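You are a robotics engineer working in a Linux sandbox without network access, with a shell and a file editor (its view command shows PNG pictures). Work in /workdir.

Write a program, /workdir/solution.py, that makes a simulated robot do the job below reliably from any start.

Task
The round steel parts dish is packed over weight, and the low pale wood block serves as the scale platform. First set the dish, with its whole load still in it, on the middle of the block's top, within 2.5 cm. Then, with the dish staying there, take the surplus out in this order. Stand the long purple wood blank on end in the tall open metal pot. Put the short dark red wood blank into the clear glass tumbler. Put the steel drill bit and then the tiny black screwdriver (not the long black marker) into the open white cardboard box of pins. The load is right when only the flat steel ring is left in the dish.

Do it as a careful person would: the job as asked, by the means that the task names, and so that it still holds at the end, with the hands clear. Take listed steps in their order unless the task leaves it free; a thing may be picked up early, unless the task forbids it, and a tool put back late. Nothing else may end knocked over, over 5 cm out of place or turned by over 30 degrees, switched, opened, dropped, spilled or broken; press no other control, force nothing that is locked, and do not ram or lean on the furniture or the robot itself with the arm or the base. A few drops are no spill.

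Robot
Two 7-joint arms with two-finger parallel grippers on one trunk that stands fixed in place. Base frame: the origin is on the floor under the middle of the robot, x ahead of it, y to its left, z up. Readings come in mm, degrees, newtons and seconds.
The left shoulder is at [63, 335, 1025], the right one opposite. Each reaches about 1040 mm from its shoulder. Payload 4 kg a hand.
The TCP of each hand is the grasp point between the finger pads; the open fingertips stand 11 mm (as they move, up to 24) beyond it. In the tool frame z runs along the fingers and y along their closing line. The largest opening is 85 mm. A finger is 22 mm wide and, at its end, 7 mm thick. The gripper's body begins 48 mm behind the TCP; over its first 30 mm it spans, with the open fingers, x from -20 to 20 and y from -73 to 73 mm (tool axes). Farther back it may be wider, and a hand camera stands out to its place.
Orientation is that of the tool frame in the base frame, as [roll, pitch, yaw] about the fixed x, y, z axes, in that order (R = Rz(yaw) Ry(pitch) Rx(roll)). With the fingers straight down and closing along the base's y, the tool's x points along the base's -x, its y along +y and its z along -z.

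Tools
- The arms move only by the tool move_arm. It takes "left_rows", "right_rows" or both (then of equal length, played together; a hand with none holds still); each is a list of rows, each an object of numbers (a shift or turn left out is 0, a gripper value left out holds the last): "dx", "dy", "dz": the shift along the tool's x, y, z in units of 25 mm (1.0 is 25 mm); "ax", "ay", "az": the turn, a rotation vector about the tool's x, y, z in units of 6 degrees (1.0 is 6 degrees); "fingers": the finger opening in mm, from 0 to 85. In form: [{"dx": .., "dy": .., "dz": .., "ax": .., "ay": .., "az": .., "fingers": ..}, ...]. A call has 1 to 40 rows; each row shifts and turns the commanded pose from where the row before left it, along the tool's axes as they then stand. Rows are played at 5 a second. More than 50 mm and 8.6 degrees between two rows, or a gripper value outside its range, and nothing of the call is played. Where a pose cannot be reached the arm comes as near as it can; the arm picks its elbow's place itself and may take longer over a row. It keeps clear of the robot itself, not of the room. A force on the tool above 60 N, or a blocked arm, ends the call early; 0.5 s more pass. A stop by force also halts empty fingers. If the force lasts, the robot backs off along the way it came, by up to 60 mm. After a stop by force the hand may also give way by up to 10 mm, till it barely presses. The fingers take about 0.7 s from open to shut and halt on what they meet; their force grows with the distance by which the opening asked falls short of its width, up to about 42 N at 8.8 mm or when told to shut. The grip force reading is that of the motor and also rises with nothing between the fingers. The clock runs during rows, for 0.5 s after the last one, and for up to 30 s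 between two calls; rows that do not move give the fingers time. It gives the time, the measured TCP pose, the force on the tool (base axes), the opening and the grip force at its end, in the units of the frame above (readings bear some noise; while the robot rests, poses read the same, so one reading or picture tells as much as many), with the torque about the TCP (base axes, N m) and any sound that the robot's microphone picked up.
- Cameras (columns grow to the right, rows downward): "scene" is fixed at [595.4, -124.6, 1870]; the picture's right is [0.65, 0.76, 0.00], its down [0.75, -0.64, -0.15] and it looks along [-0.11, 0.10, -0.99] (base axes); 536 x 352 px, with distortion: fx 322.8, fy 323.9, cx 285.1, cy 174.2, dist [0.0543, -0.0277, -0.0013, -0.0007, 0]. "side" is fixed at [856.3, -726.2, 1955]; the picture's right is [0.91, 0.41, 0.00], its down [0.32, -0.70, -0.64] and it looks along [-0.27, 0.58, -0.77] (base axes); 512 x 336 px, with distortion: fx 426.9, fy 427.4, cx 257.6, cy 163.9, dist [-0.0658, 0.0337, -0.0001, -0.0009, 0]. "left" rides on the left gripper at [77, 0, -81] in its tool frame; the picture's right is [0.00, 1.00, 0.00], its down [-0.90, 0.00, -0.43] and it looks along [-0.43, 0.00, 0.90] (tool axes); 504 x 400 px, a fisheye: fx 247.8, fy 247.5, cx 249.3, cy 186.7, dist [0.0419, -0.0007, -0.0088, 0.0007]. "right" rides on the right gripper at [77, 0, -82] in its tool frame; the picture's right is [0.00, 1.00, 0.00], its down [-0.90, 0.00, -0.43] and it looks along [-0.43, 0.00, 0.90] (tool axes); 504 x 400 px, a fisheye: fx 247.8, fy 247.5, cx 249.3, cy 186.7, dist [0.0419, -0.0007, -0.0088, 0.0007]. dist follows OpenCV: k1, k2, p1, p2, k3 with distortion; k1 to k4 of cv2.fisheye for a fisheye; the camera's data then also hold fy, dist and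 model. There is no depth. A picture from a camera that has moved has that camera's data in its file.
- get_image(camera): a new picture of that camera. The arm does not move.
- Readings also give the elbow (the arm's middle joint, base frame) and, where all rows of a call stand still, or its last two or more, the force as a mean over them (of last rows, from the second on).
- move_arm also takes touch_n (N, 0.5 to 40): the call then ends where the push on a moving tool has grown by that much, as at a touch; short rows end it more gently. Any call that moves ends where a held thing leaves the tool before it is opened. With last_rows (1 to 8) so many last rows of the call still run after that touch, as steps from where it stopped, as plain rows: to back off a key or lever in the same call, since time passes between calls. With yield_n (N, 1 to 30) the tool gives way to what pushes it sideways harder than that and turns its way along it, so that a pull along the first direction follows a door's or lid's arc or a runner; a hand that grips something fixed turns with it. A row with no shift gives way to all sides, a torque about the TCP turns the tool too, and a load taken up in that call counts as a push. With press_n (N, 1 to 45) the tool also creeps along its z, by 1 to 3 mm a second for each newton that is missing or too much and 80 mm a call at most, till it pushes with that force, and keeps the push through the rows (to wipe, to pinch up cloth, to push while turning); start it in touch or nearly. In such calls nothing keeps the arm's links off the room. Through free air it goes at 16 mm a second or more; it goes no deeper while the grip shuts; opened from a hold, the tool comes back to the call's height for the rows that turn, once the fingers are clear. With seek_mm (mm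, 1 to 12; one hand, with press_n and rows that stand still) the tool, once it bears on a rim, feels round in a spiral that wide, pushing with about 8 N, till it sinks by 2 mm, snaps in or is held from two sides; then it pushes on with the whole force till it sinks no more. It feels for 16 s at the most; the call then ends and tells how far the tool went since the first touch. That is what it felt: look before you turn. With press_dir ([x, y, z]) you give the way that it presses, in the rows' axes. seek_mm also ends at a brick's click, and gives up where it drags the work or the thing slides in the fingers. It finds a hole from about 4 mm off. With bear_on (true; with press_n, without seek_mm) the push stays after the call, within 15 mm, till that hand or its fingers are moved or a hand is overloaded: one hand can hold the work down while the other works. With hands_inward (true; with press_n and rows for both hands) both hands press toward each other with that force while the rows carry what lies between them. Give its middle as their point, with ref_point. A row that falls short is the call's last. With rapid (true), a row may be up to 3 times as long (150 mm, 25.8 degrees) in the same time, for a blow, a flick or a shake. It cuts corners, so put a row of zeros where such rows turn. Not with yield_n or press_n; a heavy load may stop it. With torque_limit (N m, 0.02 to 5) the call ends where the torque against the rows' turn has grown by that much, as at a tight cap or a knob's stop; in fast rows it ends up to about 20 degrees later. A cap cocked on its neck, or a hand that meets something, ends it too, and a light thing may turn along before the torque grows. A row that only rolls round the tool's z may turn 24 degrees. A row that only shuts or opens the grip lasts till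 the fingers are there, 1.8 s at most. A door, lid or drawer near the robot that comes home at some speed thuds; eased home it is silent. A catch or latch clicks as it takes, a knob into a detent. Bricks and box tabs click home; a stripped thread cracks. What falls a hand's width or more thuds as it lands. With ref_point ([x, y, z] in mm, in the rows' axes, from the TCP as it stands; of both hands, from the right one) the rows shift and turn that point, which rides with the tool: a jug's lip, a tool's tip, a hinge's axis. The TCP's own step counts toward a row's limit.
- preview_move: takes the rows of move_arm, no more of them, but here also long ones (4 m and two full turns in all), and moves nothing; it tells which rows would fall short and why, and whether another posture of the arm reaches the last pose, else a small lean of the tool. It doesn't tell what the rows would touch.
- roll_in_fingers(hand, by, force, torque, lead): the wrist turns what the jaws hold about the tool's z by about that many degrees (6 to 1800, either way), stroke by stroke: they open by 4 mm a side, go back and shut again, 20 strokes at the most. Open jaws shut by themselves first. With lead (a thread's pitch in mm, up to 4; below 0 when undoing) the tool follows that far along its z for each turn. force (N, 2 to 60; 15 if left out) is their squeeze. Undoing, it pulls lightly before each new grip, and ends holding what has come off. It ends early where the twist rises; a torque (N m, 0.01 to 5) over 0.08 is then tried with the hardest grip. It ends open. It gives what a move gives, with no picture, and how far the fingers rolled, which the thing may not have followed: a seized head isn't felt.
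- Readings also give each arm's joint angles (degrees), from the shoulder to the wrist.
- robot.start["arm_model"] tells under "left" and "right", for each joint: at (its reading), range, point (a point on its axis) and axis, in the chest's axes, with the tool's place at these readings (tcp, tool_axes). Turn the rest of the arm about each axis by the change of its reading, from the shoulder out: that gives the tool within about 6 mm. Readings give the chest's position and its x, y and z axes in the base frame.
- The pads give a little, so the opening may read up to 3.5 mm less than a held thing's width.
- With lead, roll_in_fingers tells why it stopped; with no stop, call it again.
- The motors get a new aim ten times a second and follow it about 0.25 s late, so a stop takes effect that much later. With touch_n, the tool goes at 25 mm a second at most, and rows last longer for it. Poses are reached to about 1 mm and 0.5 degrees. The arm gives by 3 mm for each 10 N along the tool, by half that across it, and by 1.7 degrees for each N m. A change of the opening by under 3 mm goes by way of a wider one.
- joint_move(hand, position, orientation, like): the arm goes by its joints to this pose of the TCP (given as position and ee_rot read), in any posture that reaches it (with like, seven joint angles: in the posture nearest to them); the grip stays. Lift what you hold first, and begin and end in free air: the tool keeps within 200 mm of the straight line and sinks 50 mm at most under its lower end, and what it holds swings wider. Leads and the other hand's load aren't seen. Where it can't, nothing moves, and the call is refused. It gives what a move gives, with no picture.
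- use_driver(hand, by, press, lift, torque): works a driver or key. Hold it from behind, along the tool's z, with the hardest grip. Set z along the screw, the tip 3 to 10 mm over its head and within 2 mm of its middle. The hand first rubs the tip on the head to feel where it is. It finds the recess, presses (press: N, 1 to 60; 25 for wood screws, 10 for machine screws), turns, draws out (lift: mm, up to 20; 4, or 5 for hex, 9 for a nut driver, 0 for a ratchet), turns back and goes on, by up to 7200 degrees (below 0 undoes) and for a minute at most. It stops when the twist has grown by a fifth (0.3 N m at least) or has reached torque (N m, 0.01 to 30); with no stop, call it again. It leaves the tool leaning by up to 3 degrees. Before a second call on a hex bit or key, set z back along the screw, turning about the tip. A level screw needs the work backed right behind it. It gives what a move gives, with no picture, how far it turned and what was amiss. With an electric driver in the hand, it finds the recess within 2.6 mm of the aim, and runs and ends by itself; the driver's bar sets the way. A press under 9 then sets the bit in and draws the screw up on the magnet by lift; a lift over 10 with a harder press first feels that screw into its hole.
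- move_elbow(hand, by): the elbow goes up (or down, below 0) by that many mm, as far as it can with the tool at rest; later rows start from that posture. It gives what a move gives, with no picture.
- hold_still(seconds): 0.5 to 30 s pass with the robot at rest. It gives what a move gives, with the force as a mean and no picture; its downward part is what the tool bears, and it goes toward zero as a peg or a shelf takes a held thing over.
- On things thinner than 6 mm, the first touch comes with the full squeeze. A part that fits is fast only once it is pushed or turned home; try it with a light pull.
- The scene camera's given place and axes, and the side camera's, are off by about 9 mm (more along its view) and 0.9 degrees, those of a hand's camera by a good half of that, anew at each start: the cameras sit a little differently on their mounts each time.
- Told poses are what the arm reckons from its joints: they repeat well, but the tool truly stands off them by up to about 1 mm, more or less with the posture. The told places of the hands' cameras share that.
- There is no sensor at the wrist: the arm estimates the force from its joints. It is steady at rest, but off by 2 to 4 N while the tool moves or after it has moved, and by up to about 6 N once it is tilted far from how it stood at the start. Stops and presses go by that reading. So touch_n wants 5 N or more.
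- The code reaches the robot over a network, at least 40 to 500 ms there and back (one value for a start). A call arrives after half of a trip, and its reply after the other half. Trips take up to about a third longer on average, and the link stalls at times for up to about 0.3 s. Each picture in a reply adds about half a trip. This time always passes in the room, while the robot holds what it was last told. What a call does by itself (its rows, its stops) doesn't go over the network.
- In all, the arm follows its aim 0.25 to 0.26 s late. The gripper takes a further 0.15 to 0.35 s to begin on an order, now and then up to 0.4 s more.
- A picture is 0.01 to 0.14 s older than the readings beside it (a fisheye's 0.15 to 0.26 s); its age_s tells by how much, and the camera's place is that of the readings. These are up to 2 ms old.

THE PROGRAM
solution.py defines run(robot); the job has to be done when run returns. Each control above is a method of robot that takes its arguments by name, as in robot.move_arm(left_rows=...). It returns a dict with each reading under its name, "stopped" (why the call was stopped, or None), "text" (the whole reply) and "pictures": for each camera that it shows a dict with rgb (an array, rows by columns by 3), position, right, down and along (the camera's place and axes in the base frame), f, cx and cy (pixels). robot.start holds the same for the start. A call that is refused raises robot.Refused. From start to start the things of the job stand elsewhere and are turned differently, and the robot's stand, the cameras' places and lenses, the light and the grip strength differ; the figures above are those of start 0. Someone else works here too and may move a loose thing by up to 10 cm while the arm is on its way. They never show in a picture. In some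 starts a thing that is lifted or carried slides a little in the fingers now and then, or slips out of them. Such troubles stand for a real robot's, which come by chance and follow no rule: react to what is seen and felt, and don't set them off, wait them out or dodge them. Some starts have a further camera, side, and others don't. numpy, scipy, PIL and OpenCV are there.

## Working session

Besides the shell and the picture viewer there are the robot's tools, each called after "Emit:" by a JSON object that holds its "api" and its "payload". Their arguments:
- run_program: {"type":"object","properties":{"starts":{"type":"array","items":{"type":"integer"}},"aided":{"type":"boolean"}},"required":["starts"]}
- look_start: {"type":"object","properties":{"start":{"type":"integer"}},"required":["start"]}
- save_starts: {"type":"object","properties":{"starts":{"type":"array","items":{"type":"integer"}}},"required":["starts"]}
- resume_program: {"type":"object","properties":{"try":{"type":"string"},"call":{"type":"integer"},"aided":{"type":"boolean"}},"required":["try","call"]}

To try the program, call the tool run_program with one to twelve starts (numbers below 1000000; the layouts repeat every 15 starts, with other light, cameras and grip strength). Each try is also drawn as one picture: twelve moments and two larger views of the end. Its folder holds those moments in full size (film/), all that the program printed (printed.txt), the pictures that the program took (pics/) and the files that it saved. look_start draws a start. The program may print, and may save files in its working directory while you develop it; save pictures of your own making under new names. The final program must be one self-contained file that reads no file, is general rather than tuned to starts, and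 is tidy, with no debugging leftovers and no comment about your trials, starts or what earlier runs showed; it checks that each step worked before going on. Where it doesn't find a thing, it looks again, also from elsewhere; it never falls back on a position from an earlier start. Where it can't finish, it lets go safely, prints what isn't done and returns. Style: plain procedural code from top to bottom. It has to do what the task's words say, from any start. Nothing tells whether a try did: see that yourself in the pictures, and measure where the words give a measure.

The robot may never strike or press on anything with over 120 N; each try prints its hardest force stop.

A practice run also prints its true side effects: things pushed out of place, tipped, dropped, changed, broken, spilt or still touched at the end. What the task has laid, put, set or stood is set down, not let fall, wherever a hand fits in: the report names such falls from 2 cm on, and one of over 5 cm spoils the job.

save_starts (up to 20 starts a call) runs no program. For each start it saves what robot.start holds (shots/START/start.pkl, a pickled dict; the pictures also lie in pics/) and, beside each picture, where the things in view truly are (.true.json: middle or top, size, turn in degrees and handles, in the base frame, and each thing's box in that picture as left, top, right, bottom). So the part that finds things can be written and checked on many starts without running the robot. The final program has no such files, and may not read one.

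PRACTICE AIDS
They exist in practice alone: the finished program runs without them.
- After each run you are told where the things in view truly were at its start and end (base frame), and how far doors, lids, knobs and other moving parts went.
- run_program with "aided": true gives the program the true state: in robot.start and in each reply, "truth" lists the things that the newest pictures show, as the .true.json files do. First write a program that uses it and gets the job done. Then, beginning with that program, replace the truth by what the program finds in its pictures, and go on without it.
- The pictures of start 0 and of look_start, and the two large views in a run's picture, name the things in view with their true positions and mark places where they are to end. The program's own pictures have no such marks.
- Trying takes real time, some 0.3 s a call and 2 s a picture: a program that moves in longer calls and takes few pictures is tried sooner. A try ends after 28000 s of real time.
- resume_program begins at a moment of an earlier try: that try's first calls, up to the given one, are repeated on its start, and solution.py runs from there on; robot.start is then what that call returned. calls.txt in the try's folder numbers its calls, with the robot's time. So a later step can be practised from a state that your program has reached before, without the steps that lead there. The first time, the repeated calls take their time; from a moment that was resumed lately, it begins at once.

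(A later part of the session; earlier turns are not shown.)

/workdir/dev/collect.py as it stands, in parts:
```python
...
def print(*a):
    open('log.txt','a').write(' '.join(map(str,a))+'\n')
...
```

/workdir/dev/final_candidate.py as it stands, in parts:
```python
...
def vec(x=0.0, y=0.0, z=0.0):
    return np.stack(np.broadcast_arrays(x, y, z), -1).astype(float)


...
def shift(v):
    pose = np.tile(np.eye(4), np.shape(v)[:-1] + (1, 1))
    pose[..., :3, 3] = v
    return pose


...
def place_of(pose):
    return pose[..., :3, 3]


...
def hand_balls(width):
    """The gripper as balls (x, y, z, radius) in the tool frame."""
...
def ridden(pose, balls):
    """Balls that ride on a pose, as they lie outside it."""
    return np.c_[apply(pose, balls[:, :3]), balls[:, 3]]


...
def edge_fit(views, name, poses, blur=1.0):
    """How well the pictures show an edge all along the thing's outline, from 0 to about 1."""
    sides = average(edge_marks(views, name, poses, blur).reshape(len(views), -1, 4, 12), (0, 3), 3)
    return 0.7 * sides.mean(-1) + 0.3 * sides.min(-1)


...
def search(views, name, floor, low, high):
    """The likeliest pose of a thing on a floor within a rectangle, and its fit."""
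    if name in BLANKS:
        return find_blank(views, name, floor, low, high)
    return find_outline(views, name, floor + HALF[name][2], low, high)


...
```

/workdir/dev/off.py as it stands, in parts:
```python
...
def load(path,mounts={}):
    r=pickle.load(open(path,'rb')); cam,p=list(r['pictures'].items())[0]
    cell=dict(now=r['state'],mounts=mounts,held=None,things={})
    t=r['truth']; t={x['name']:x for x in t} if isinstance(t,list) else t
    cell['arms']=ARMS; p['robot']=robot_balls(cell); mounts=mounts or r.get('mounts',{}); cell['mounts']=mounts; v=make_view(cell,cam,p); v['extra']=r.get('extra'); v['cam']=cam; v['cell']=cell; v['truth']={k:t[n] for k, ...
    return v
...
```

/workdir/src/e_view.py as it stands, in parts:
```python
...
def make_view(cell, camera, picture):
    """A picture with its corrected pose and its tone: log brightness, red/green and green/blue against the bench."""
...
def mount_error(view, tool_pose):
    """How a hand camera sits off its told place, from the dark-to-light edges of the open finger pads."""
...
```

```bash
cd /workdir; cat src/e_view.py src/f_find.py; cat dev/build.sh dev/wrap.py dev/off.py dev/show.py
```

```text
# ---------------------------------------------------------------- pictures

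def pixels(view, points):
    """Column and row at which the points appear."""
    local = ((points - place_of(view["pose"])) @ view["pose"][:3, :3]).astype(np.float32)
    off_axis = np.hypot(local[..., 0], local[..., 1]) + 1e-6
    angle = np.minimum(np.arctan2(off_axis, local[..., 2]), 1.4)
    k = view["dist"]
    if view["model"] == "fisheye":
        radius = angle * np.polyval([k[3], k[2], k[1], k[0], 1], angle ** 2)
    else:
        radius = np.tan(angle) * np.polyval([k[1], k[0], 1], np.tan(np.minimum(angle, 0.8)) ** 2)
    scale = (radius / off_axis)[..., None] * [view["f"], view["fy"]]
    return (local[..., :2] * scale + [view["cx"], view["cy"]]).astype(np.float32)


def sample(view, points, layer="tone"):
    """The picture's values where these points appear; NaN where they are hidden or outside it."""
    where = pixels(view, points).reshape(-1, points.shape[-2], 2)
    values = cv2.remap(view[layer], where, None, cv2.INTER_LINEAR, borderValue=(np.nan,) * 4)
    return values.reshape(points.shape[:-1] + view[layer].shape[2:])


def average(values, axis=None, prior=0.0):
    """Mean of the values that are not NaN; prior counts as that many zeros."""
    return np.nansum(values, axis) / (np.sum(~np.isnan(values), axis) + prior + 1e-9)


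def covered(view, balls):
    """Picture mask of the balls."""
    mask = np.zeros(view["rgb"].shape[:2], np.uint8)
    sight = (balls[:, :3] - place_of(view["pose"])) @ view["pose"][:3, :3]
    for (u, v), local, radius in zip(pixels(view, balls[:, :3]), sight, balls[:, 3]):
        if local[2] > 1.2 * radius:
            cv2.circle(mask, (int(u), int(v)), int(view["f"] * (radius + 3) / np.linalg.norm(local)), 1, -1)
    return mask > 0


def make_view(cell, camera, picture):
    """A picture with its corrected pose and its tone: log brightness, red/green and green/blue against the bench."""
    pose = shift(np.array(picture["position"], float))
    pose[:3, :3] = np.transpose([picture["right"], picture["down"], picture["along"]])
    view = dict(picture, picture=picture, pose=pose @ cell["mounts"].get(camera, np.eye(4)))
    smooth = cv2.GaussianBlur(picture["rgb"].astype(np.float32), (0, 0), 0.6)
    view["grey"] = smooth.mean(-1)
    view["tone"] = np.log(smooth + 10) @ np.float32([[1 / 3, 1, 0], [1 / 3, -1, 1], [1 / 3, 0, -1]])
    if camera in HANDS:
        rows, columns = np.indices(view["grey"].shape)
        view["tone"][np.hypot(columns - view["cx"], rows - view["cy"]) > 1.1 * view["f"]] = np.nan
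    view["tone"][covered(view, picture["robot"])] = np.nan
    bench = sample(view, vec(*grid(np.arange(450, 1000, 12), np.arange(-600, 600, 12)), BENCH))
    bench = bench[bench[:, 1] + bench[:, 2] > 0.35]
    view["tone"] -= np.median(bench, 0) if len(bench) else 0
    return view


def look(cell, camera):
    """A new picture; a hand's camera first gets time to come to rest."""
    if camera in HANDS:
        act(cell, "hold_still", seconds=0.5)
    picture = act(cell, "get_image", camera=camera)["pictures"][camera]
    return make_view(cell, camera, dict(picture, robot=robot_balls(cell)))


def blot(views, things):
    """The pictures with these things blotted out."""
    views = [dict(view, tone=view["tone"].copy()) for view in views]
    for view in views:
        for name, pose in things.items():
            view["tone"][covered(view, ridden(pose, thing_balls(name)))] = np.nan
    return views


def best_fit(score, start, spread, rounds=10, count=200):
    """The parameters near start with the highest score, by ever narrower sampling."""
    random = np.random.default_rng(0)
    best, spread = np.array(start, float), np.array(spread, float)
    for _ in range(rounds):
        guesses = best + spread * random.standard_normal((count, len(best)))
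        guesses[0] = best
        elite = guesses[np.argsort(-score(guesses))[:count // 12]]
        best, spread = elite.mean(0), 0.7 * elite.std(0) + 0.3 * spread
    return best, score(best[None])[0]


def mount_error(view, tool_pose):
    """How a hand camera sits off its told place, from the dark-to-light edges of the open finger pads."""
    edges = np.array([[(-10, 42.5, -24), (-10, 42.5, 8)], [(-9, 42.5, 9.3), (7, 42.5, 9.3)],
                      [(11, 42, 7.2), (11, 47, 7.2)], [(11, 43.7, 6), (11, 43.7, -26)],
                      [(11, 48.8, -26), (11, 48.8, -3)], [(11, 44.5, -27.2), (11, 48, -27.2)],
                      [(11, 52.4, -6), (11, 52.4, -26)]])
    ends = apply(np.linalg.inv(view["pose"]) @ tool_pose, np.concatenate([edges, edges[:, ::-1] * [1, -1, 1]]))
    points = np.linspace(ends[:, 0], ends[:, 1], 6).reshape(-1, 3)
    across = np.tile(unit(np.cross(ends[:, 1], ends[:, 0])), (6, 1))

    def contrast(p, gap):
        to_base = view["pose"] @ np.linalg.inv(standing(p))
        light, dark = (sample(view, apply(to_base, points + way * gap * across), "grey") for way in (1, -1))
        return average(np.tanh((light - dark) / (light + dark + 10) * 2), -1) - 0.002 * p[:, 3] ** 2

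    rough, _ = best_fit(lambda p: contrast(p, 1.6), [0, 0, 0, 0], [4.5, 4.5, 4.5, 0.2], 6, 2000)
    return standing(best_fit(lambda p: contrast(p, 0.5), rough, [1, 1, 1.5, 0.3], 12, 300)[0])


# ---------------------------------------------------------------- finding things by their outline

def outline(name):
    """48 points round a thing as seen from above, their outward directions, and points inside it."""
    if name in RODS:
        half = np.concatenate([np.linspace((*a, 0), (*b, 0), count) for a, b, count in PROFILE[name]])
        outward = np.array([unit(vec(a[1] - b[1], b[0] - a[0])) for a, b, count in PROFILE[name] for _ in range(count)])
        inside = np.concatenate([half[:12] * (1, part, 1) for part in (-0.6, 0, 0.6)])
        return np.r_[half, half * (1, -1, 1)], np.r_[outward, outward * (1, -1, 1)], inside
    if name in ROUND:
        outward, along = spin(vec(z=np.arange(48) * 7.5))[:, :3, 0], 0
    else:
        outward = spin(vec(z=np.arange(48) // 12 * 90))[:, :3, 0]
        along = np.cross(UP, outward) * np.tile(np.linspace(-0.9, 0.9, 12), 4)[:, None]
    edge = (outward + along + UP) * RIM[name]
    return edge, outward, np.concatenate([edge[::3] * (part, part, 1) for part in (0.3, 0.55, 0.8)])


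def change(a, b):
    """How much two tones differ, from 0 to 1."""
    return np.tanh(np.sqrt((a - b) ** 2 @ np.float32([1, 12, 12])) / 0.3)


def likeness(tones, name):
    """How near the tones are to the thing's own, from 0 to 1."""
    return 1 / (1 + np.sum(((tones - TONE[name][0]) / TONE[name][1]) ** 2, -1))


def edge_marks(views, name, poses, blur=1.0):
    """For each picture, pose and outline point, how clearly an edge runs there; NaN where it is hidden."""
    edge, outward, _ = outline(name)
    marks = []
    for view in views:
        gap = blur * 1.5 * np.linalg.norm(place_of(poses[0]) - place_of(view["pose"])) / view["f"]
        on, outer, inner, onward = (sample(view, apply(poses, edge + gap * way))
                                    for way in (0, outward, -outward, np.cross(UP, outward)))
        mark = (change(on, outer) + change(on, inner)) / 2 - 0.5 * change(on, onward)
        if name in RODS:
            mark -= 0.4 * change(outer, sample(view, apply(poses, edge + 2.5 * gap * outward))) - 0.1
        marks.append(mark)
    return np.array(marks)


def edge_fit(views, name, poses, blur=1.0):
    """How well the pictures show an edge all along the thing's outline, from 0 to about 1."""
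    sides = average(edge_marks(views, name, poses, blur).reshape(len(views), -1, 4, 12), (0, 3), 3)
    return 0.7 * sides.mean(-1) + 0.3 * sides.min(-1)


def outline_fit(views, name, poses, blur=1.0):
    """The fit of the edge, weighed by the tones that show inside it and, for the dark hollows, by light around them."""
    edge, outward, inside = outline(name)
    weight = average(likeness(np.array([sample(view, apply(poses, inside)) for view in views]), name), (0, 2), 3)
    if name in ("box", "pot"):
        walls = np.array([sample(view, apply(poses, edge + 5 * outward)) for view in views])
        weight *= average(np.clip(2 * walls[..., 0] + 1.4, 0, 1), (0, 2))
    return weight * edge_fit(views, name, poses, blur)


def edge_peaks(views, name, z, low, high, count):
    """Likely x, y, z, yaw of a thing within a rectangle, from the pictures laid flat at its outline's height."""
    edge, outward, _ = outline(name)
    step, pad = 2.0 if name in UPRIGHTS else 1.2, 44
    xs, ys = (np.arange(a - pad * step, b + (pad + 1) * step, step) for a, b in zip(low, high))
    angles = np.radians(np.arange(12) * 30, dtype=np.float32)[:, None, None]
    marks, seen = np.float32(0), np.float32(0.5)
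    for view in views:
        flat = sample(view, vec(xs[:, None], ys, z + edge[0, 2])) * np.float32([1, 3.5, 3.5])
        gx, gy = np.gradient(flat, axis=(0, 1))
        xx, yy, xy = (cv2.GaussianBlur(dot(a, b), (5, 5), 0.8) for a, b in ((gx, gx), (gy, gy), (gx, gy)))
        lead = (xx - yy) * np.cos(angles) + 2 * xy * np.sin(angles)
        marks = marks + np.nan_to_num(np.maximum(lead, 0) / np.sqrt((xx + yy + 0.01) * (xx + yy + 1e-4)))
        seen = seen + ~np.isnan(xx)
    marks /= seen
    best, best_yaw = -1.0, 0
    for yaw in range(0, 1 if name in ROUND else 360 if name in RODS else 180, 5):
        turn = spin(vec(z=yaw))
        offsets = pad + np.rint(apply(turn, edge)[:, :2] / step).astype(int)
        bins = np.rint(heading(apply(turn, outward)) / 15).astype(int) % 12
        parts = [marks[k, i:i - 2 * pad, j:j - 2 * pad] for (i, j), k in zip(offsets, bins)]
        sides = np.array([sum(parts[first:first + 12]) for first in range(0, 48, 12)])
        score = sides.mean(0) + sides.min(0)
        best, best_yaw = np.maximum(score, best), np.where(score > best, yaw, best_yaw)
    peaks = []
    for _ in range(count):
        i, j = np.unravel_index(best.argmax(), best.shape)
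        peaks.append([xs[pad + i], ys[pad + j], z, best_yaw[i, j]])
        best[max(i - 6, 0):i + 7, max(j - 6, 0):j + 7] = -1
    return peaks


def find_outline(views, name, z, low, high):
    """Pose and fit of a level thing whose middle is at height z, within a rectangle."""
    spread = np.array([3, 3, 0, 3 * (name not in ROUND)])

    def rough_score(p):
        return outline_fit(views, name, standing(p), 1.6)

    def best_of(guesses):
        return max((best_fit(rough_score, guess, spread, 4, 60) for guess in guesses), key=lambda fit: fit[1])[0]

    rough = best_of(edge_peaks(views, name, z, low, high, 8 if name in UPRIGHTS else 14))
    if name in RODS:
        slide, flip = grid((-24, -12, 0, 12, 24), (0, 180))
        rough = best_of(np.c_[apply(standing(rough), vec(slide)), rough[3] + flip])
    best = best_fit(lambda p: edge_fit(views, name, standing(p)), rough, spread / 2, 8, 100)[0]
    return standing(best), outline_fit(views, name, standing(best[None]))[0]


# ---------------------------------------------------------------- finding the blanks by hue and edges

def colour(tones, name):
    """Above zero on the blank's hue, even where glare has paled it, and below zero elsewhere."""
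    local = (tones - np.float32(GREY)) @ np.float32(spin(vec(HUE[name]))[:3, :3])
    return np.tanh((local[..., 1] - 1.5 * np.abs(local[..., 2]) - 0.12) / 0.06)


def blank_edges(name):
    """Points on a blank's twelve edges, the edges' directions, and the two faces that meet there."""
    parts = []
    for axis, count in enumerate((int(HALF[name][0] / 5), 4, 4)):
        along, a, b = grid(np.linspace(-1, 1, 2 * count + 1)[1::2], (-1, 1), (-1, 1))
        parts.append(np.roll([vec(along, a, b), vec(1, 0 * a), vec(0, a, b)], axis, -1))
    points, ways, faces = np.concatenate(parts, 1)
    return points * HALF[name], ways, faces


def blank_fit(views, name, poses, blur=1.0):
    """How well the pictures show the blank's visible edges with its colour inside them, up to about 1."""
    points, ways, faces = blank_edges(name)
    total = 0.0
    for view in views:
        sight = apply(np.linalg.inv(poses), place_of(view["pose"])[None]) - points
        shown, across = (sight * faces > 0).sum(-1), np.cross(ways, unit(sight))
        gap = blur * 1.5 * np.linalg.norm(sight, axis=-1) / view["f"] * np.sign(dot(across, faces))
        outward = gap[..., None] * unit(across)
        on, outer, inner = (sample(view, apply(poses, points + way * outward)) for way in (0, 1, -1))
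        mark = (change(on, outer) + change(on, inner)) / 2 - 0.15
        mark += 0.15 * (colour(inner, name) + np.where(shown == 2, 1, -1) * colour(outer, name))
        total += np.nansum(mark * np.linalg.norm(across, axis=-1) * np.array([0, 1, 0.5])[shown], -1)
    return 2 * total / (len(points) * len(views))


def colour_patch(views, name, z, low, high):
    """The x, y of the largest patch of the blank's colour, in the pictures laid flat at height z."""
    xs, ys = (np.arange(a, b, 2.0) for a, b in zip(low, high))
    flat = np.nan_to_num([colour(sample(view, vec(xs[:, None], ys, z)), name) for view in views])
    mask = cv2.morphologyEx(np.uint8(flat.sum(0) + flat.max(0) > 0.3), cv2.MORPH_OPEN, np.ones((4, 4)))
    _, labels, stats, _ = cv2.connectedComponentsWithStats(mask)
    rows, columns = np.nonzero(labels == (1 + stats[1:, cv2.CC_STAT_AREA].argmax() if len(stats) > 1 else -1))
    return np.c_[xs[rows], ys[columns]]


def find_blank(views, name, floor, low, high):
    """Pose and fit of a blank that lies on or leans over a floor, within a rectangle."""
    patch = colour_patch(views, name, floor + 25, np.subtract(low, 30), np.add(high, 30))
    if not len(patch):
        return np.eye(4), 0.0
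    yaw = heading(np.linalg.eigh(np.cov(patch.T))[1][:, 1])

    def pose(p):
        return standing(p) @ spin(vec(y=p[..., 4]))

    def score(p, blur):
        underside = p[:, 2] - HALF[name][2] - HALF[name][0] * np.abs(np.sin(np.radians(p[:, 4])))
        return blank_fit(views, name, pose(p), blur) - 0.03 * np.maximum(floor - underside, 0)

    middle = [*patch.mean(0), floor + 17]
    rough = [best_fit(lambda p: score(p, 2.5), [*middle, yaw + turn, 0], [wide, wide, 6, wide, 4], 6, 250)
             for turn, wide in ((0, 4), (0, 12), (90, 12))]
    best, fit = best_fit(lambda p: score(p, 1), max(rough, key=lambda fit: fit[1])[0], [1.5, 1.5, 3, 1, 3], 10, 150)
    return pose(best), fit
#!/bin/sh
# usage: build.sh final | build.sh CHEAT SAVE
cd /workdir
if [ "$1" = final ]; then cat src/*.py > solution.py; else (cat src/*.py; echo "CHEAT=$1; SAVE=$2"; cat dev/wrap.py) > solution.py; fi
python3 -c "exec(open('solution.py').read())"; wc -l solution.py


# ======== development logging ========
import pickle, time, traceback
_N={'dish':'steel parts dish','block':'low wood block','purple':'purple wood blank','red':'red hardwood blank','pot':'tin pot','tumbler':'tumbler','bit':'20 mm Forstner bit','box':'box of panel pins','screwdriver':'mini screwdriver','ring':'opener plate'}
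_S=dict(truth={},n=0,cell=None,calls=0,where=[],rel={})
np.set_printoptions(precision=1,suppress=True,linewidth=200)
def L(*a):
    t=_S['cell']['now']['t'] if _S['cell'] else 0
    open('log.txt','a').write(f"{t:6.1f} c{_S['calls']} "+' '.join(map(str,a))+'\n')
def _true(name):
    t=_S['truth'].get(_N[name]); return None if t is None else np.array(t['centre'],float)
def _watch(cell,r,what):
    carried=[cell['held']] if cell['held'] else []
    if 'dish' in carried: carried+=list(LOAD)
    for t in r.get('truth',[]):
        if 'centre' not in t: continue
        old=_S['truth'].get(t['name'])
        if old and np.linalg.norm(np.subtract(old['centre'],t['centre']))>3 and t['name'] not in [_N[n] for n in carried]:
            L('MOVED',t['name'],old['centre'],old.get('yaw'),'->',t['centre'],t.get('yaw'),t.get('tilt'),'during',what,_S['where'][-2:],'tcp',cell['busy'] and place_of(tool(cell,cell['busy'])))
        _S['truth'][t['name']]=t
    for h,n in [(cell['busy'],cell['held'])]*bool(cell['held']):
        if any(t['name']==_N[n] for t in r.get('truth',[])):
            rel=(np.linalg.inv(tool(cell,h))@np.r_[_true(n),1])[:3]; old=_S['rel'].get(n)
            if old is None or np.linalg.norm(old-rel)>2.5: L('INHAND',n,rel,'tilt',_S['truth'][_N[n]]['tilt'],'w',opening(cell,h),_S['where'][-2:]); _S['rel'][n]=rel
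_act=act
def act(cell,control,**k):
    _S['cell']=cell; r=_act(cell,control,**k); _S['calls']+=1
    if control=='preview_move': return r
    if r.get('stopped'): L('STOP',control,r['stopped'],[np.array(cell['now'][h+'_force']) for h in HANDS if h==cell['busy']])
    for line_ in r.get('text','').split('\n'):
        if 'sound' in line_.lower() or 'heard' in line_.lower(): L('SOUND',line_[:200])
    _watch(cell,r,control)
    if control=='get_image':
        _S['n']+=1
        if SAVE: pickle.dump(dict(pictures=r['pictures'],truth=dict(_S['truth']),mounts=cell['mounts'],extra=dict(things=dict(cell['things']),held={cell['busy']:(cell['held'],cell['hold'])} if cell['held'] else {},done=list(cell['done']),where=list(_S['where'])),state={a:b for a,b in cell['now'].items() if a not in('pictures','truth','text')}),open(f"v{_S['n']:02d}.pkl",'wb'))
    return r
def _wrap(fn,show):
    f=globals()[fn]
    def g(*a,**k):
        _S['where'].append(fn+''.join(':'+x for x in a if isinstance(x,str)))
        try: r=f(*a,**k)
        finally: _S['where'].pop()
        s=show(r,*a,**k)
        if s is not None: L(fn,s)
        return r
    globals()[fn]=g
def _err(name,pose):
    t=_true(name); return f"{name} at {place_of(pose).round()} yaw {heading(pose[:3,0]):.0f} pitch {np.degrees(np.arcsin(np.clip(pose[2,0],-1,1))):.0f}"+('' if t is None else f" err {place_of(pose)-t}")
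_wrap('find_outline',lambda r,v,n,*a,**k:f"v{_S['n']} {_err(n,r[0])} fit {r[1]:.2f}")
_wrap('find_blank',lambda r,v,n,*a,**k:f"v{_S['n']} {_err(n,r[0])} fit {r[1]:.2f}")
_wrap('refit',lambda r,v,n,p,*a,**k:f"v{_S['n']} {_err(n,r[0])} fit {r[1]:.2f} by {place_of(r[0])-place_of(p)} {turn_between(p,r[0])}")
_wrap('travel',lambda r,c,h,g,*a,**k:None if r else f"FAILED {h} {place_of(g)} {np.array(c['now'][h+'_joint angles'])} want {posture(c,h,g)}")
_wrap('swing',lambda r,c,h,g:f"{h} {place_of(g)} {_S['where']}")
_wrap('lower',lambda r,c,g:f"left {r:.1f} force {np.array(c['now'][c['busy']+'_force'])} w {opening(c,c['busy'])}")
_wrap('set_fingers',lambda r,c,h,w:f"{w} -> {opening(c,h)}")
_tl=lambda q:round(float(np.degrees(np.arccos(np.clip(-q[2,2],-1,1)))))
_wrap('pick',lambda r,c,n:f"{n} "+('NONE' if r is None else f"{r['hand']} cost {r['cost']:.1f} w{r['width']} tilt {_tl(r['grip'])}>{_tl(r['release'])} yaw {r['yaw']}"+' LAYOVER !!'*r['layover']))
_wrap('put',lambda r,c,p:f"held {c['held']} w {opening(c,c['busy'])}")
_wrap('put_aside',lambda r,c,p:"!!")
_wrap('has_arrived',lambda r,c,n:f"{n} {r} true {_true(n)} tilt {_S['truth'].get(_N[n],{}).get('tilt')} goal {_true(JOBS[n])}")
_wrap('hover',lambda r,c,p:None if r else 'FAILED')
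_wrap('relocate',lambda r,c,v,n:None if r or 'shows_elsewhere' in _S['where'][-1] else f'{n} False !!')
_wrap('is_missing',lambda r,v,n,p,k:f'{n} {k} ??' if r else None)
_wrap('sight_in',lambda r,c,v:f"{place_of(c['mounts']['scene'])}")
_wrap('shows_elsewhere',lambda r,c,v,n:f"{n} !!" if r else None)
_wrap('find',lambda r,c,n:None if r else f"{n} NOT FOUND !!")
_wrap('survey',lambda r,c:f"{c['surveys']}")
_wrap('colour_patch',lambda r,v,n,*a:f"{n} {len(r)}" if 'has_arrived' in _S['where'][-1] else None)
_wrap('last_look',lambda r,c:f"{r}")
_wrap('inspect',lambda r,*a,**k:None)
_wrap('do_step',lambda r,c,n:f"{n} {r} =========")
_run=run
def run(robot):
    try: _run(robot)
    except Exception: L(traceback.format_exc()); print('CRASH')
    L('END')
import pickle,glob,sys,time,numpy as np,cv2,os,warnings
for f in sorted(glob.glob('/workdir/src/*.py')): exec(compile(open(f).read(),f,'exec'))
NAMES={'dish':'steel parts dish','block':'low wood block','purple':'purple wood blank','red':'red hardwood blank','pot':'tin pot','tumbler':'tumbler','bit':'20 mm Forstner bit','box':'box of panel pins','screwdriver':'mini screwdriver'}
RUNS=sorted(glob.glob('/workdir/runs/00[67]_*'))
ARMS=pickle.load(open('/workdir/shots/0/start.pkl','rb'))['arm_model']
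def load(path,mounts={}):
    r=pickle.load(open(path,'rb')); cam,p=list(r['pictures'].items())[0]
    cell=dict(now=r['state'],mounts=mounts,held=None,things={})
    t=r['truth']; t={x['name']:x for x in t} if isinstance(t,list) else t
    cell['arms']=ARMS; p['robot']=robot_balls(cell); mounts=mounts or r.get('mounts',{}); cell['mounts']=mounts; v=make_view(cell,cam,p); v['extra']=r.get('extra'); v['cam']=cam; v['cell']=cell; v['truth']={k:t[n] for k,n in NAMES.items() if n in t}
    return v
def sheet(ims,cols,out):
    h=max(i.shape[0] for i in ims); w=max(i.shape[1] for i in ims)
    ims=[np.pad(i,((0,h-i.shape[0]),(0,w-i.shape[1]),(0,0))) for i in ims]
    while len(ims)%cols: ims.append(ims[0]*0)
    cv2.imwrite(out,np.vstack([np.hstack(ims[i:i+cols]) for i in range(0,len(ims),cols)])[...,::-1])
np.set_printoptions(precision=2,suppress=True,linewidth=200)
# show.py out cols pkls : pictures with noted things' outlines
exec(open('/workdir/dev/off.py').read())
ims=[]
for f in sys.argv[3:]:
    v=load(f); X=v['extra']; im=v['rgb'].copy(); th=dict(X['things'])
    for h,(n,hold) in X['held'].items(): th[n]=tool(v['cell'],h)@hold
    for n,P in th.items():
        pts=blank_edges(n)[0] if n in BLANKS else outline(n)[0]
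        loc=apply(np.linalg.inv(v['pose'])@P,pts)
        for (a,b),l in zip(pixels(v,apply(P,pts)),loc):
            if l[2]>20 and 0<=a<im.shape[1] and 0<=b<im.shape[0]: im[int(b),int(a)]=(0,255,0)
    cv2.putText(im,f[-11:-4],(5,15),0,.5,(255,255,0),1); ims.append(im)
sheet(ims,int(sys.argv[2]),sys.argv[1])
```

```bash
cd /workdir; cat src/g_plan.py
```

```text
# ---------------------------------------------------------------- planning grips, set-downs and viewpoints

def tightness(gap, wanted):
    """A cost that grows as a gap falls short of the wanted one."""
    return np.where(gap < -1, np.inf, 6 * np.clip(1 - gap / wanted, 0, None) ** 2)


def grips_on_dish(things):
    """Tool poses that grip the dish by its wall, the opening to come with, and what each costs."""
    bearing, roll = grid(np.arange(0, 360, 15), (90, -90))
    wall = things["dish"] @ spin(vec(z=bearing)) @ shift(vec(63.5, 0, -4))
    grips, balls = wall @ pointing(180, 20, roll) @ shift(vec(z=-24.5)), hand_balls(22)
    cost = tightness(clearance(without(things, *UPRIGHTS), grips, balls), 8)
    cost += tightness(clearance(without(things, "dish", *LOAD), grips, balls), 25)
    return grips, np.full(len(grips), 22), cost


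def grips_on_part(things, name, any_grip):
    """Tool poses that grip a part across its length, the opening to come with, and what each costs."""
    alongs, leans, widths, over_underside = GRIPS[name]
    choices = (HANDLES[name], range(-45, 46, 15), (-12, 0, 12)) if any_grip else (alongs, leans, 0)
    along, lean, cant, roll, end = grid(*choices, (0, 180), (0, 180) if name in BLANKS else 0)
    grips = things[name] @ spin(vec(z=end)) @ shift(vec(along)) @ spin(vec(cant))
    grips = grips @ pointing(0, lean, roll) @ shift(vec(z=-16))
    corners = np.c_[vec(*grid((-11, 11), (-8, 8), fingertip(10))), np.zeros(4)]
    depth = over_underside - HALF[name][2] - lowest(np.linalg.inv(things[name]) @ grips, corners)
    back = np.maximum(depth, 0) / np.cos(np.radians(lean))
    grips = grips @ shift(vec(z=-back))
    parts = {part: things[part] for part in BLANKS + RODS if part in things and part != name}
    fixed = without(things, *LOAD)
    costs = np.array([tightness(clearance(parts, grips, hand_balls(width)) + 2, 7) + 12 / (width - 2 * HALF[name][1])
                      + tightness(clearance(fixed, grips, hand_balls(width)), 7) for width in widths])
    cost = costs.min(0) + np.abs(cant) / 4 + ((back / 7) ** 2 if name in BLANKS else (lean / 18) ** 2)
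    return grips, np.take(widths, costs.argmin(0)), cost


def spots_for(things, name, yaw=None):
    """Poses in which the thing may be let go at its goal, and what each costs."""
    goal = JOBS[name]
    if name == "dish":
        choices = yaw, 0, 0, 0, 0
    elif name == "purple":
        choices = range(0, 360, 15), (-90, 90), 0, 0, 0
    elif name == "red":
        choices = range(0, 360, 30), (-90, -75, -60, -45, 45, 60, 75, 90), range(-15, 16, 5), 0, (0, 4, 8, 13, 20)
    else:
        lengthwise = heading(things[goal][:3, 0]) + np.array([0, 180])
        choices = lengthwise, range(-24, 25, 12), 0, range(-30, 31, 15), (0, 5, 10, 16) if name == "bit" else (10, 16)
    bearing, pitch, along, roll, gap = grid(*choices)
    spots = shift(place_of(things[goal])) @ spin(vec(z=bearing)) @ shift(vec(along, roll * 0.45)) @ spin(vec(y=pitch))
    spots[:, 2, 3] = floor_of(goal, things[goal]) + np.abs(spots[:, 2, :3]) @ HALF[name] + gap
    cost = gap / 3 + (np.abs(pitch) + np.abs(roll)) / 12 * (name in RODS)
    if name == "red":
        cost += tightness(clearance({goal: things[goal]}, spots, thing_balls(name)), 6)
    return spots @ spin(vec(roll)), cost


def layover_spots(cell, name):
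    """Poses on the bench where the dish first stood, and what it costs to carry on from each."""
    things, turns = cell["things"], np.arange(-180, 180, 30)
    yaws = heading(things[name][:3, 0]) + turns
    spots = shift(vec(*cell["free spot"], BENCH + HALF[name][2] + 0.5)) @ spin(vec(z=yaws))
    onward = [best_transfer(cell, dict(things, **{name: spot}), name, spots_for(things, name, yaw))["cost"]
              for spot, yaw in zip(spots, yaws)]
    return spots, np.minimum(onward, 40) + np.abs(turns) / (10 if name == "dish" else 90)


def best_release(cell, things, hand, name, hold, places, near=None):
    """The tool pose for letting go of a thing held like this in one of the places, and its cost."""
    spots, cost = places
    poses = spots @ np.linalg.inv(hold)
    keep = (poses[:, 2, 2] < -0.4) & (poses[:, 2, 3] > spots[:, 2, 3]) & np.isfinite(cost)
    if not keep.any():
        return None, np.inf
    poses, cost, balls = poses[keep], cost[keep], hand_balls(RELEASE[name])
    cost += np.maximum(posture(cell, hand, poses)[1], posture(cell, hand, raised(poses, 110))[1])
    others = without(things, name, JOBS[name], *LOAD)
    cost += tightness(clearance(others, poses, balls), 20)
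    cost += tightness(clearance({JOBS[name]: things[JOBS[name]]}, poses, balls), 6)
    if near is not None:
        cost += 3 * np.linalg.norm(poses[:, :3, :3] - near[:3, :3], axis=(1, 2))
    return poses[cost.argmin()], cost.min()


def best_transfer(cell, things, name, places, layover=False):
    """The cheapest way to bring a thing to one of the places: hand, grip, opening and the pose for letting go."""
    grips, widths, grip_cost = grips_on_dish(things) if name == "dish" else grips_on_part(things, name, layover)
    for failed in cell["failed grips"]:
        grip_cost = grip_cost + 3 * (np.linalg.norm((grips - failed) * (1, 1, 1, 0.02), axis=(1, 2)) < 0.4)
    best = {"cost": np.inf}
    for hand in HANDS:
        joints, strain = posture(cell, hand, grips)
        costs = grip_cost + np.maximum(strain, posture(cell, hand, raised(grips, 65))[1]) + 0.7 * (hand != cell["busy"])
        for index in np.argsort(costs):
            if costs[index] + places[1].min() >= best["cost"]:
                break
            release, cost = best_release(cell, things, hand, name, np.linalg.inv(grips[index]) @ things[name], places)
            if name == "dish" and cost < np.inf:
                way = posture(cell, hand, raised(line(grips[index], release, 40), 100))
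                cost += way[1].max() if np.abs(np.diff([joints[index], *way[0]], axis=0)).max() < 60 else np.inf
            if costs[index] + cost < best["cost"]:
                best = {"cost": costs[index] + cost, "hand": hand, "grip": grips[index], "width": widths[index],
                        "release": release, "layover": layover, "yaw": None}
    return best


def best_part_transfer(cell, name):
    """As best_transfer; a part that lies awkwardly is first laid on the bench, to be gripped anew."""
    things = cell["things"]
    plans = [best_transfer(cell, things, name, spots_for(things, name))]
    if plans[0]["cost"] > 22:
        plans.append(best_transfer(cell, things, name, layover_spots(cell, name), layover=True))
    return min(plans, key=lambda plan: plan["cost"])


def best_dish_transfer(cell):
    """As best_transfer, with the dish turned so that its parts can be taken out well afterwards."""
    things, best = cell["things"], {"cost": np.inf}
    for turn in (0, 25, -25, 55, -55, 90, -90, 130, -130, 170):
        if abs(turn) / 15 + 14 > best["cost"]:
            break
        yaw = heading(things["dish"][:3, 0]) + turn
        places = spots_for(things, "dish", yaw)
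        plan = dict(best_transfer(cell, things, "dish", places), yaw=yaw)
        carry = places[0][0] @ np.linalg.inv(things["dish"])
        later = dict(things, **{name: carry @ things[name] for name in ["dish"] + contents(things, "dish")})
        plan["cost"] += abs(turn) / 15
        for name in BLANKS + RODS:
            if name in later and plan["cost"] < best["cost"]:
                onward = best_transfer(cell, later, name, spots_for(later, name))
                plan["cost"] += min(onward["cost"], 40 if name in BLANKS else 20)
                del later[name]
        best = min(best, plan, key=lambda option: option["cost"])
    return best


def exposure(things, points):
    """A cost for holding something out towards the bench's front edge, or over a vessel."""
    front = min(things[name][0, 3] for name in UPRIGHTS)
    over = [np.linalg.norm(points[:, :2] - things[name][:2, 3], axis=1) < 60 for name in VESSELS]
    return np.clip(front - points[:, 0], 0, None) / 10 + 3 * np.any(over, 0)


def viewpoints(cell, hand, name, turns):
    """Tool poses, each with one of these turns, for seeing a thing; the sides they show it from; and their costs."""
    camera = shift(vec(77, 0, -81.5)) @ spin(vec(y=-25.5))
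    balls = tool_balls(cell, hand) if cell["held"] else hand_balls(85)
    x, y, z, index = grid(np.arange(-200, 201, 40), np.arange(-200, 201, 40), (150, 200), np.arange(len(turns)))
    target = apply(cell["things"][name], outline(name if name in UPRIGHTS else "ring")[0][::4])
    poses = shift(target.mean(0) + vec(x, y, z) - (turns[index] @ camera)[:, :3, 3]) @ turns[index]
    sight = unit(apply(np.linalg.inv(poses @ camera), target))
    local = apply(np.linalg.inv(camera), balls[:, :3])
    reach = np.sqrt(np.clip(1 - (balls[:, 3] + 4) ** 2 / dot(local, local), 0, 1))
    front = local[:, 2] > 30
    hidden = (np.float32(sight) @ np.float32(unit(local[front])).T > reach[front]).any(-1)
    hidden |= (np.abs(sight[..., 0]) > 0.6) | (sight[..., 2] < 0.62)
    cost = 14 * hidden.mean(-1) + (np.hypot(x, y) / z / 0.55) ** 2 + z / 80 + 4 * (1 - sight[..., 2].mean(-1))
    keep = np.argsort(cost)[:700]
    poses, cost = poses[keep], cost[keep]
    if cell["held"]:
        cost += exposure(cell["things"], place_of(poses @ cell["hold"]))
    gap = np.minimum(clearance(obstacles(cell), poses, balls), lowest(poses, balls) - BENCH - 35)
    return poses, unit(vec(x, y, z))[keep], cost + posture(cell, hand, poses)[1] + tightness(gap - 22, 25)
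```

```bash
cd /workdir; cat runs/017_start87/pics/065_right.json; cat > dev/s87.py <<'E'
exec(open('/workdir/dev/off.py').read())
import json
from PIL import Image
D='/workdir/runs/017_start87/pics/'
def toolof(j):
    P=shift(np.array(j['position'],float)); P[:3,:3]=np.transpose([j['right'],j['down'],j['along']])
    C=shift(vec(77,0,-82)); C[:3,:3]=np.transpose([[0,1,0],[-0.9026,0,-0.4305],[-0.4305,0,0.9026]])
    return P@np.linalg.inv(C)
def pic(n,mounts={},w=85):
    j=json.load(open(D+n+'.json')); j['rgb']=np.array(Image.open(D+n+'.png').convert('RGB'))
    T=toolof(j); j['robot']=ridden(T,hand_balls(w))
    return make_view(dict(mounts=mounts),'right',j),T
a,T=pic('019_right'); b,T=pic('024_right')
M={'right':mount_error(dict(b,grey=(a['grey']+b['grey'])/2),T)}
print(M['right'][:3,3])
for names in (['065_right'],['069_right','074_right'],['084_right','089_right'],['099_right','103_right']):
    V=[pic(n,M)[0] for n in names]
    for reach in (10,120):
      for fl in (945,900):
        c=np.array([468,-333.]); p,f=search(V,'dish',fl,c-reach,c+reach)
        print(names,reach,fl,place_of(p),'fit %.3f edge %.3f'%(f,edge_fit(V,'dish',p[None])[0]), [round(float(edge_fit([v],'dish',p[None])[0]),2) for v in V])
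E
python3 dev/s87.py
```

```text
{"position": [467.7, -326.3, 1185.9], "right": [-0.5535, -0.8328, -0.0033], "down": [-0.8313, 0.5523, 0.0626], "along": [-0.0503, 0.0373, -0.9981], "f": 247.8, "cx": 249.3, "cy": 186.7, "fy": 247.5, "dist": [0.0419, -0.0007, -0.0088, 0.0007], "model": "fisheye", "age_s": 0.197}[  5.46  -4.12 -11.93]
['065_right'] 10 945 [ 468.36 -320.23  966.  ] fit 0.236 edge 0.390 [0.39]
['065_right'] 10 900 [ 459.16 -318.2   921.  ] fit 0.181 edge 0.327 [0.33]
['065_right'] 120 945 [ 468.33 -320.21  966.  ] fit 0.235 edge 0.389 [0.39]
['065_right'] 120 900 [ 459.14 -318.19  921.  ] fit 0.181 edge 0.328 [0.33]
['069_right', '074_right'] 10 945 [ 467.96 -320.    966.  ] fit 0.174 edge 0.289 [0.24, 0.22]
['069_right', '074_right'] 10 900 [ 459.7 -328.4  921. ] fit 0.156 edge 0.282 [0.24, 0.22]
['069_right', '074_right'] 120 945 [ 468.   -320.02  966.  ] fit 0.175 edge 0.289 [0.25, 0.22]
['069_right', '074_right'] 120 900 [ 472.32 -312.33  921.  ] fit 0.180 edge 0.337 [0.3, 0.23]
['084_right', '089_right'] 10 945 [ 468.8  -322.37  966.  ] fit 0.181 edge 0.294 [0.22, 0.24]
['084_right', '089_right'] 10 900 [ 472.99 -329.51  921.  ] fit 0.177 edge 0.314 [0.34, 0.22]
['084_right', '089_right'] 120 945 [ 468.8  -322.37  966.  ] fit 0.181 edge 0.294 [0.22, 0.24]
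['084_right', '089_right'] 120 900 [ 472.99 -329.51  921.  ] fit 0.177 edge 0.314 [0.34, 0.22]
['099_right', '103_right'] 10 945 [ 447.24 -352.36  966.  ] fit 0.190 edge 0.298 [0.25, 0.2]
['099_right', '103_right'] 10 900 [ 458.49 -347.2   921.  ] fit 0.144 edge 0.247 [0.29, 0.14]
['099_right', '103_right'] 120 945 [ 447.25 -352.36  966.  ] fit 0.190 edge 0.298 [0.25, 0.2]
['099_right', '103_right'] 120 900 [ 450.23 -355.09  921.  ] fit 0.208 edge 0.333 [0.31, 0.26]
```

```bash
cd /workdir; dev/build.sh 0 1
```

```text
1358 solution.py
```

Emit:
{"api": "run_program", "payload": {"starts": [87], "aided": true}}

```text
start 87: the program ran to its end; ended at 360 s after 216 calls; force stops 0; side effects: none; picture: runs/018_start87/film.png
truly, at the start (base frame, mm): steel parts dish middle [612.0, 120.0, 921.0], turned -90.0 degrees; low wood block middle [468.0, -333.0, 922.0], turned -36.0 degrees; purple wood blank middle [612.0, 119.0, 936.0], turned -90.0 degrees; tin pot middle [684.0, -171.0, 950.0], turned 34.0 degrees; red hardwood blank middle [642.0, 127.0, 924.0], turned -91.0 degrees; tumbler middle [556.0, -202.0, 946.0], turned -18.0 degrees; 20 mm Forstner bit middle [606.0, 98.0, 922.0], turned -109.0 degrees; box of panel pins middle [524.0, -80.0, 926.0], turned 153.0 degrees; mini screwdriver middle [612.0, 157.0, 918.0], turned -87.0 degrees; opener plate middle [612.0, 120.0, 915.0], turned -91.0 degrees; wax tin lid middle [582.0, 350.0, 931.0], turned -90.0 degrees; wax tin middle [582.0, 350.0, 916.0], turned -90.0 degrees
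truly, at the end (base frame, mm): steel parts dish middle [453.0, -323.0, 966.0], turned -62.0 degrees; low wood block middle [463.0, -341.0, 922.0], turned -57.0 degrees; purple wood blank middle [452.0, -323.0, 980.0], turned -62.0 degrees; tin pot middle [684.0, -171.0, 950.0], turned 34.0 degrees; red hardwood blank middle [473.0, -302.0, 969.0], turned -61.0 degrees; tumbler middle [556.0, -202.0, 946.0], turned -18.0 degrees; 20 mm Forstner bit middle [459.0, -358.0, 967.0], turned -90.0 degrees; box of panel pins middle [524.0, -80.0, 926.0], turned 153.0 degrees; mini screwdriver middle [433.0, -292.0, 963.0], turned -50.0 degrees; opener plate middle [449.0, -322.0, 960.0], turned -57.0 degrees; black marker cap middle [532.0, -474.0, 907.0], turned -167.0 degrees; black marker middle [546.0, -532.0, 906.0], turned -167.0 degrees; wax tin lid middle [582.0, 350.0, 931.0], turned -90.0 degrees; cotton rag middle [595.0, 558.0, 901.0], its own corners [[482.0, 647.0, 901.0], [504.0, 451.0, 901.0], [701.0, 472.0, 901.0], [680.0, 668.0, 901.0]], 100% lying open; wax tin middle [582.0, 350.0, 916.0], turned -90.0 degrees
truly, parts that move: top tool unit drawer slides from 0 (shut) to 475 (open) mm: 0 at the start, 0 to 0 on the way, 0 at the end
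Not done: dish to block; purple to pot; red to tumbler; bit to box; screwdriver to box
```

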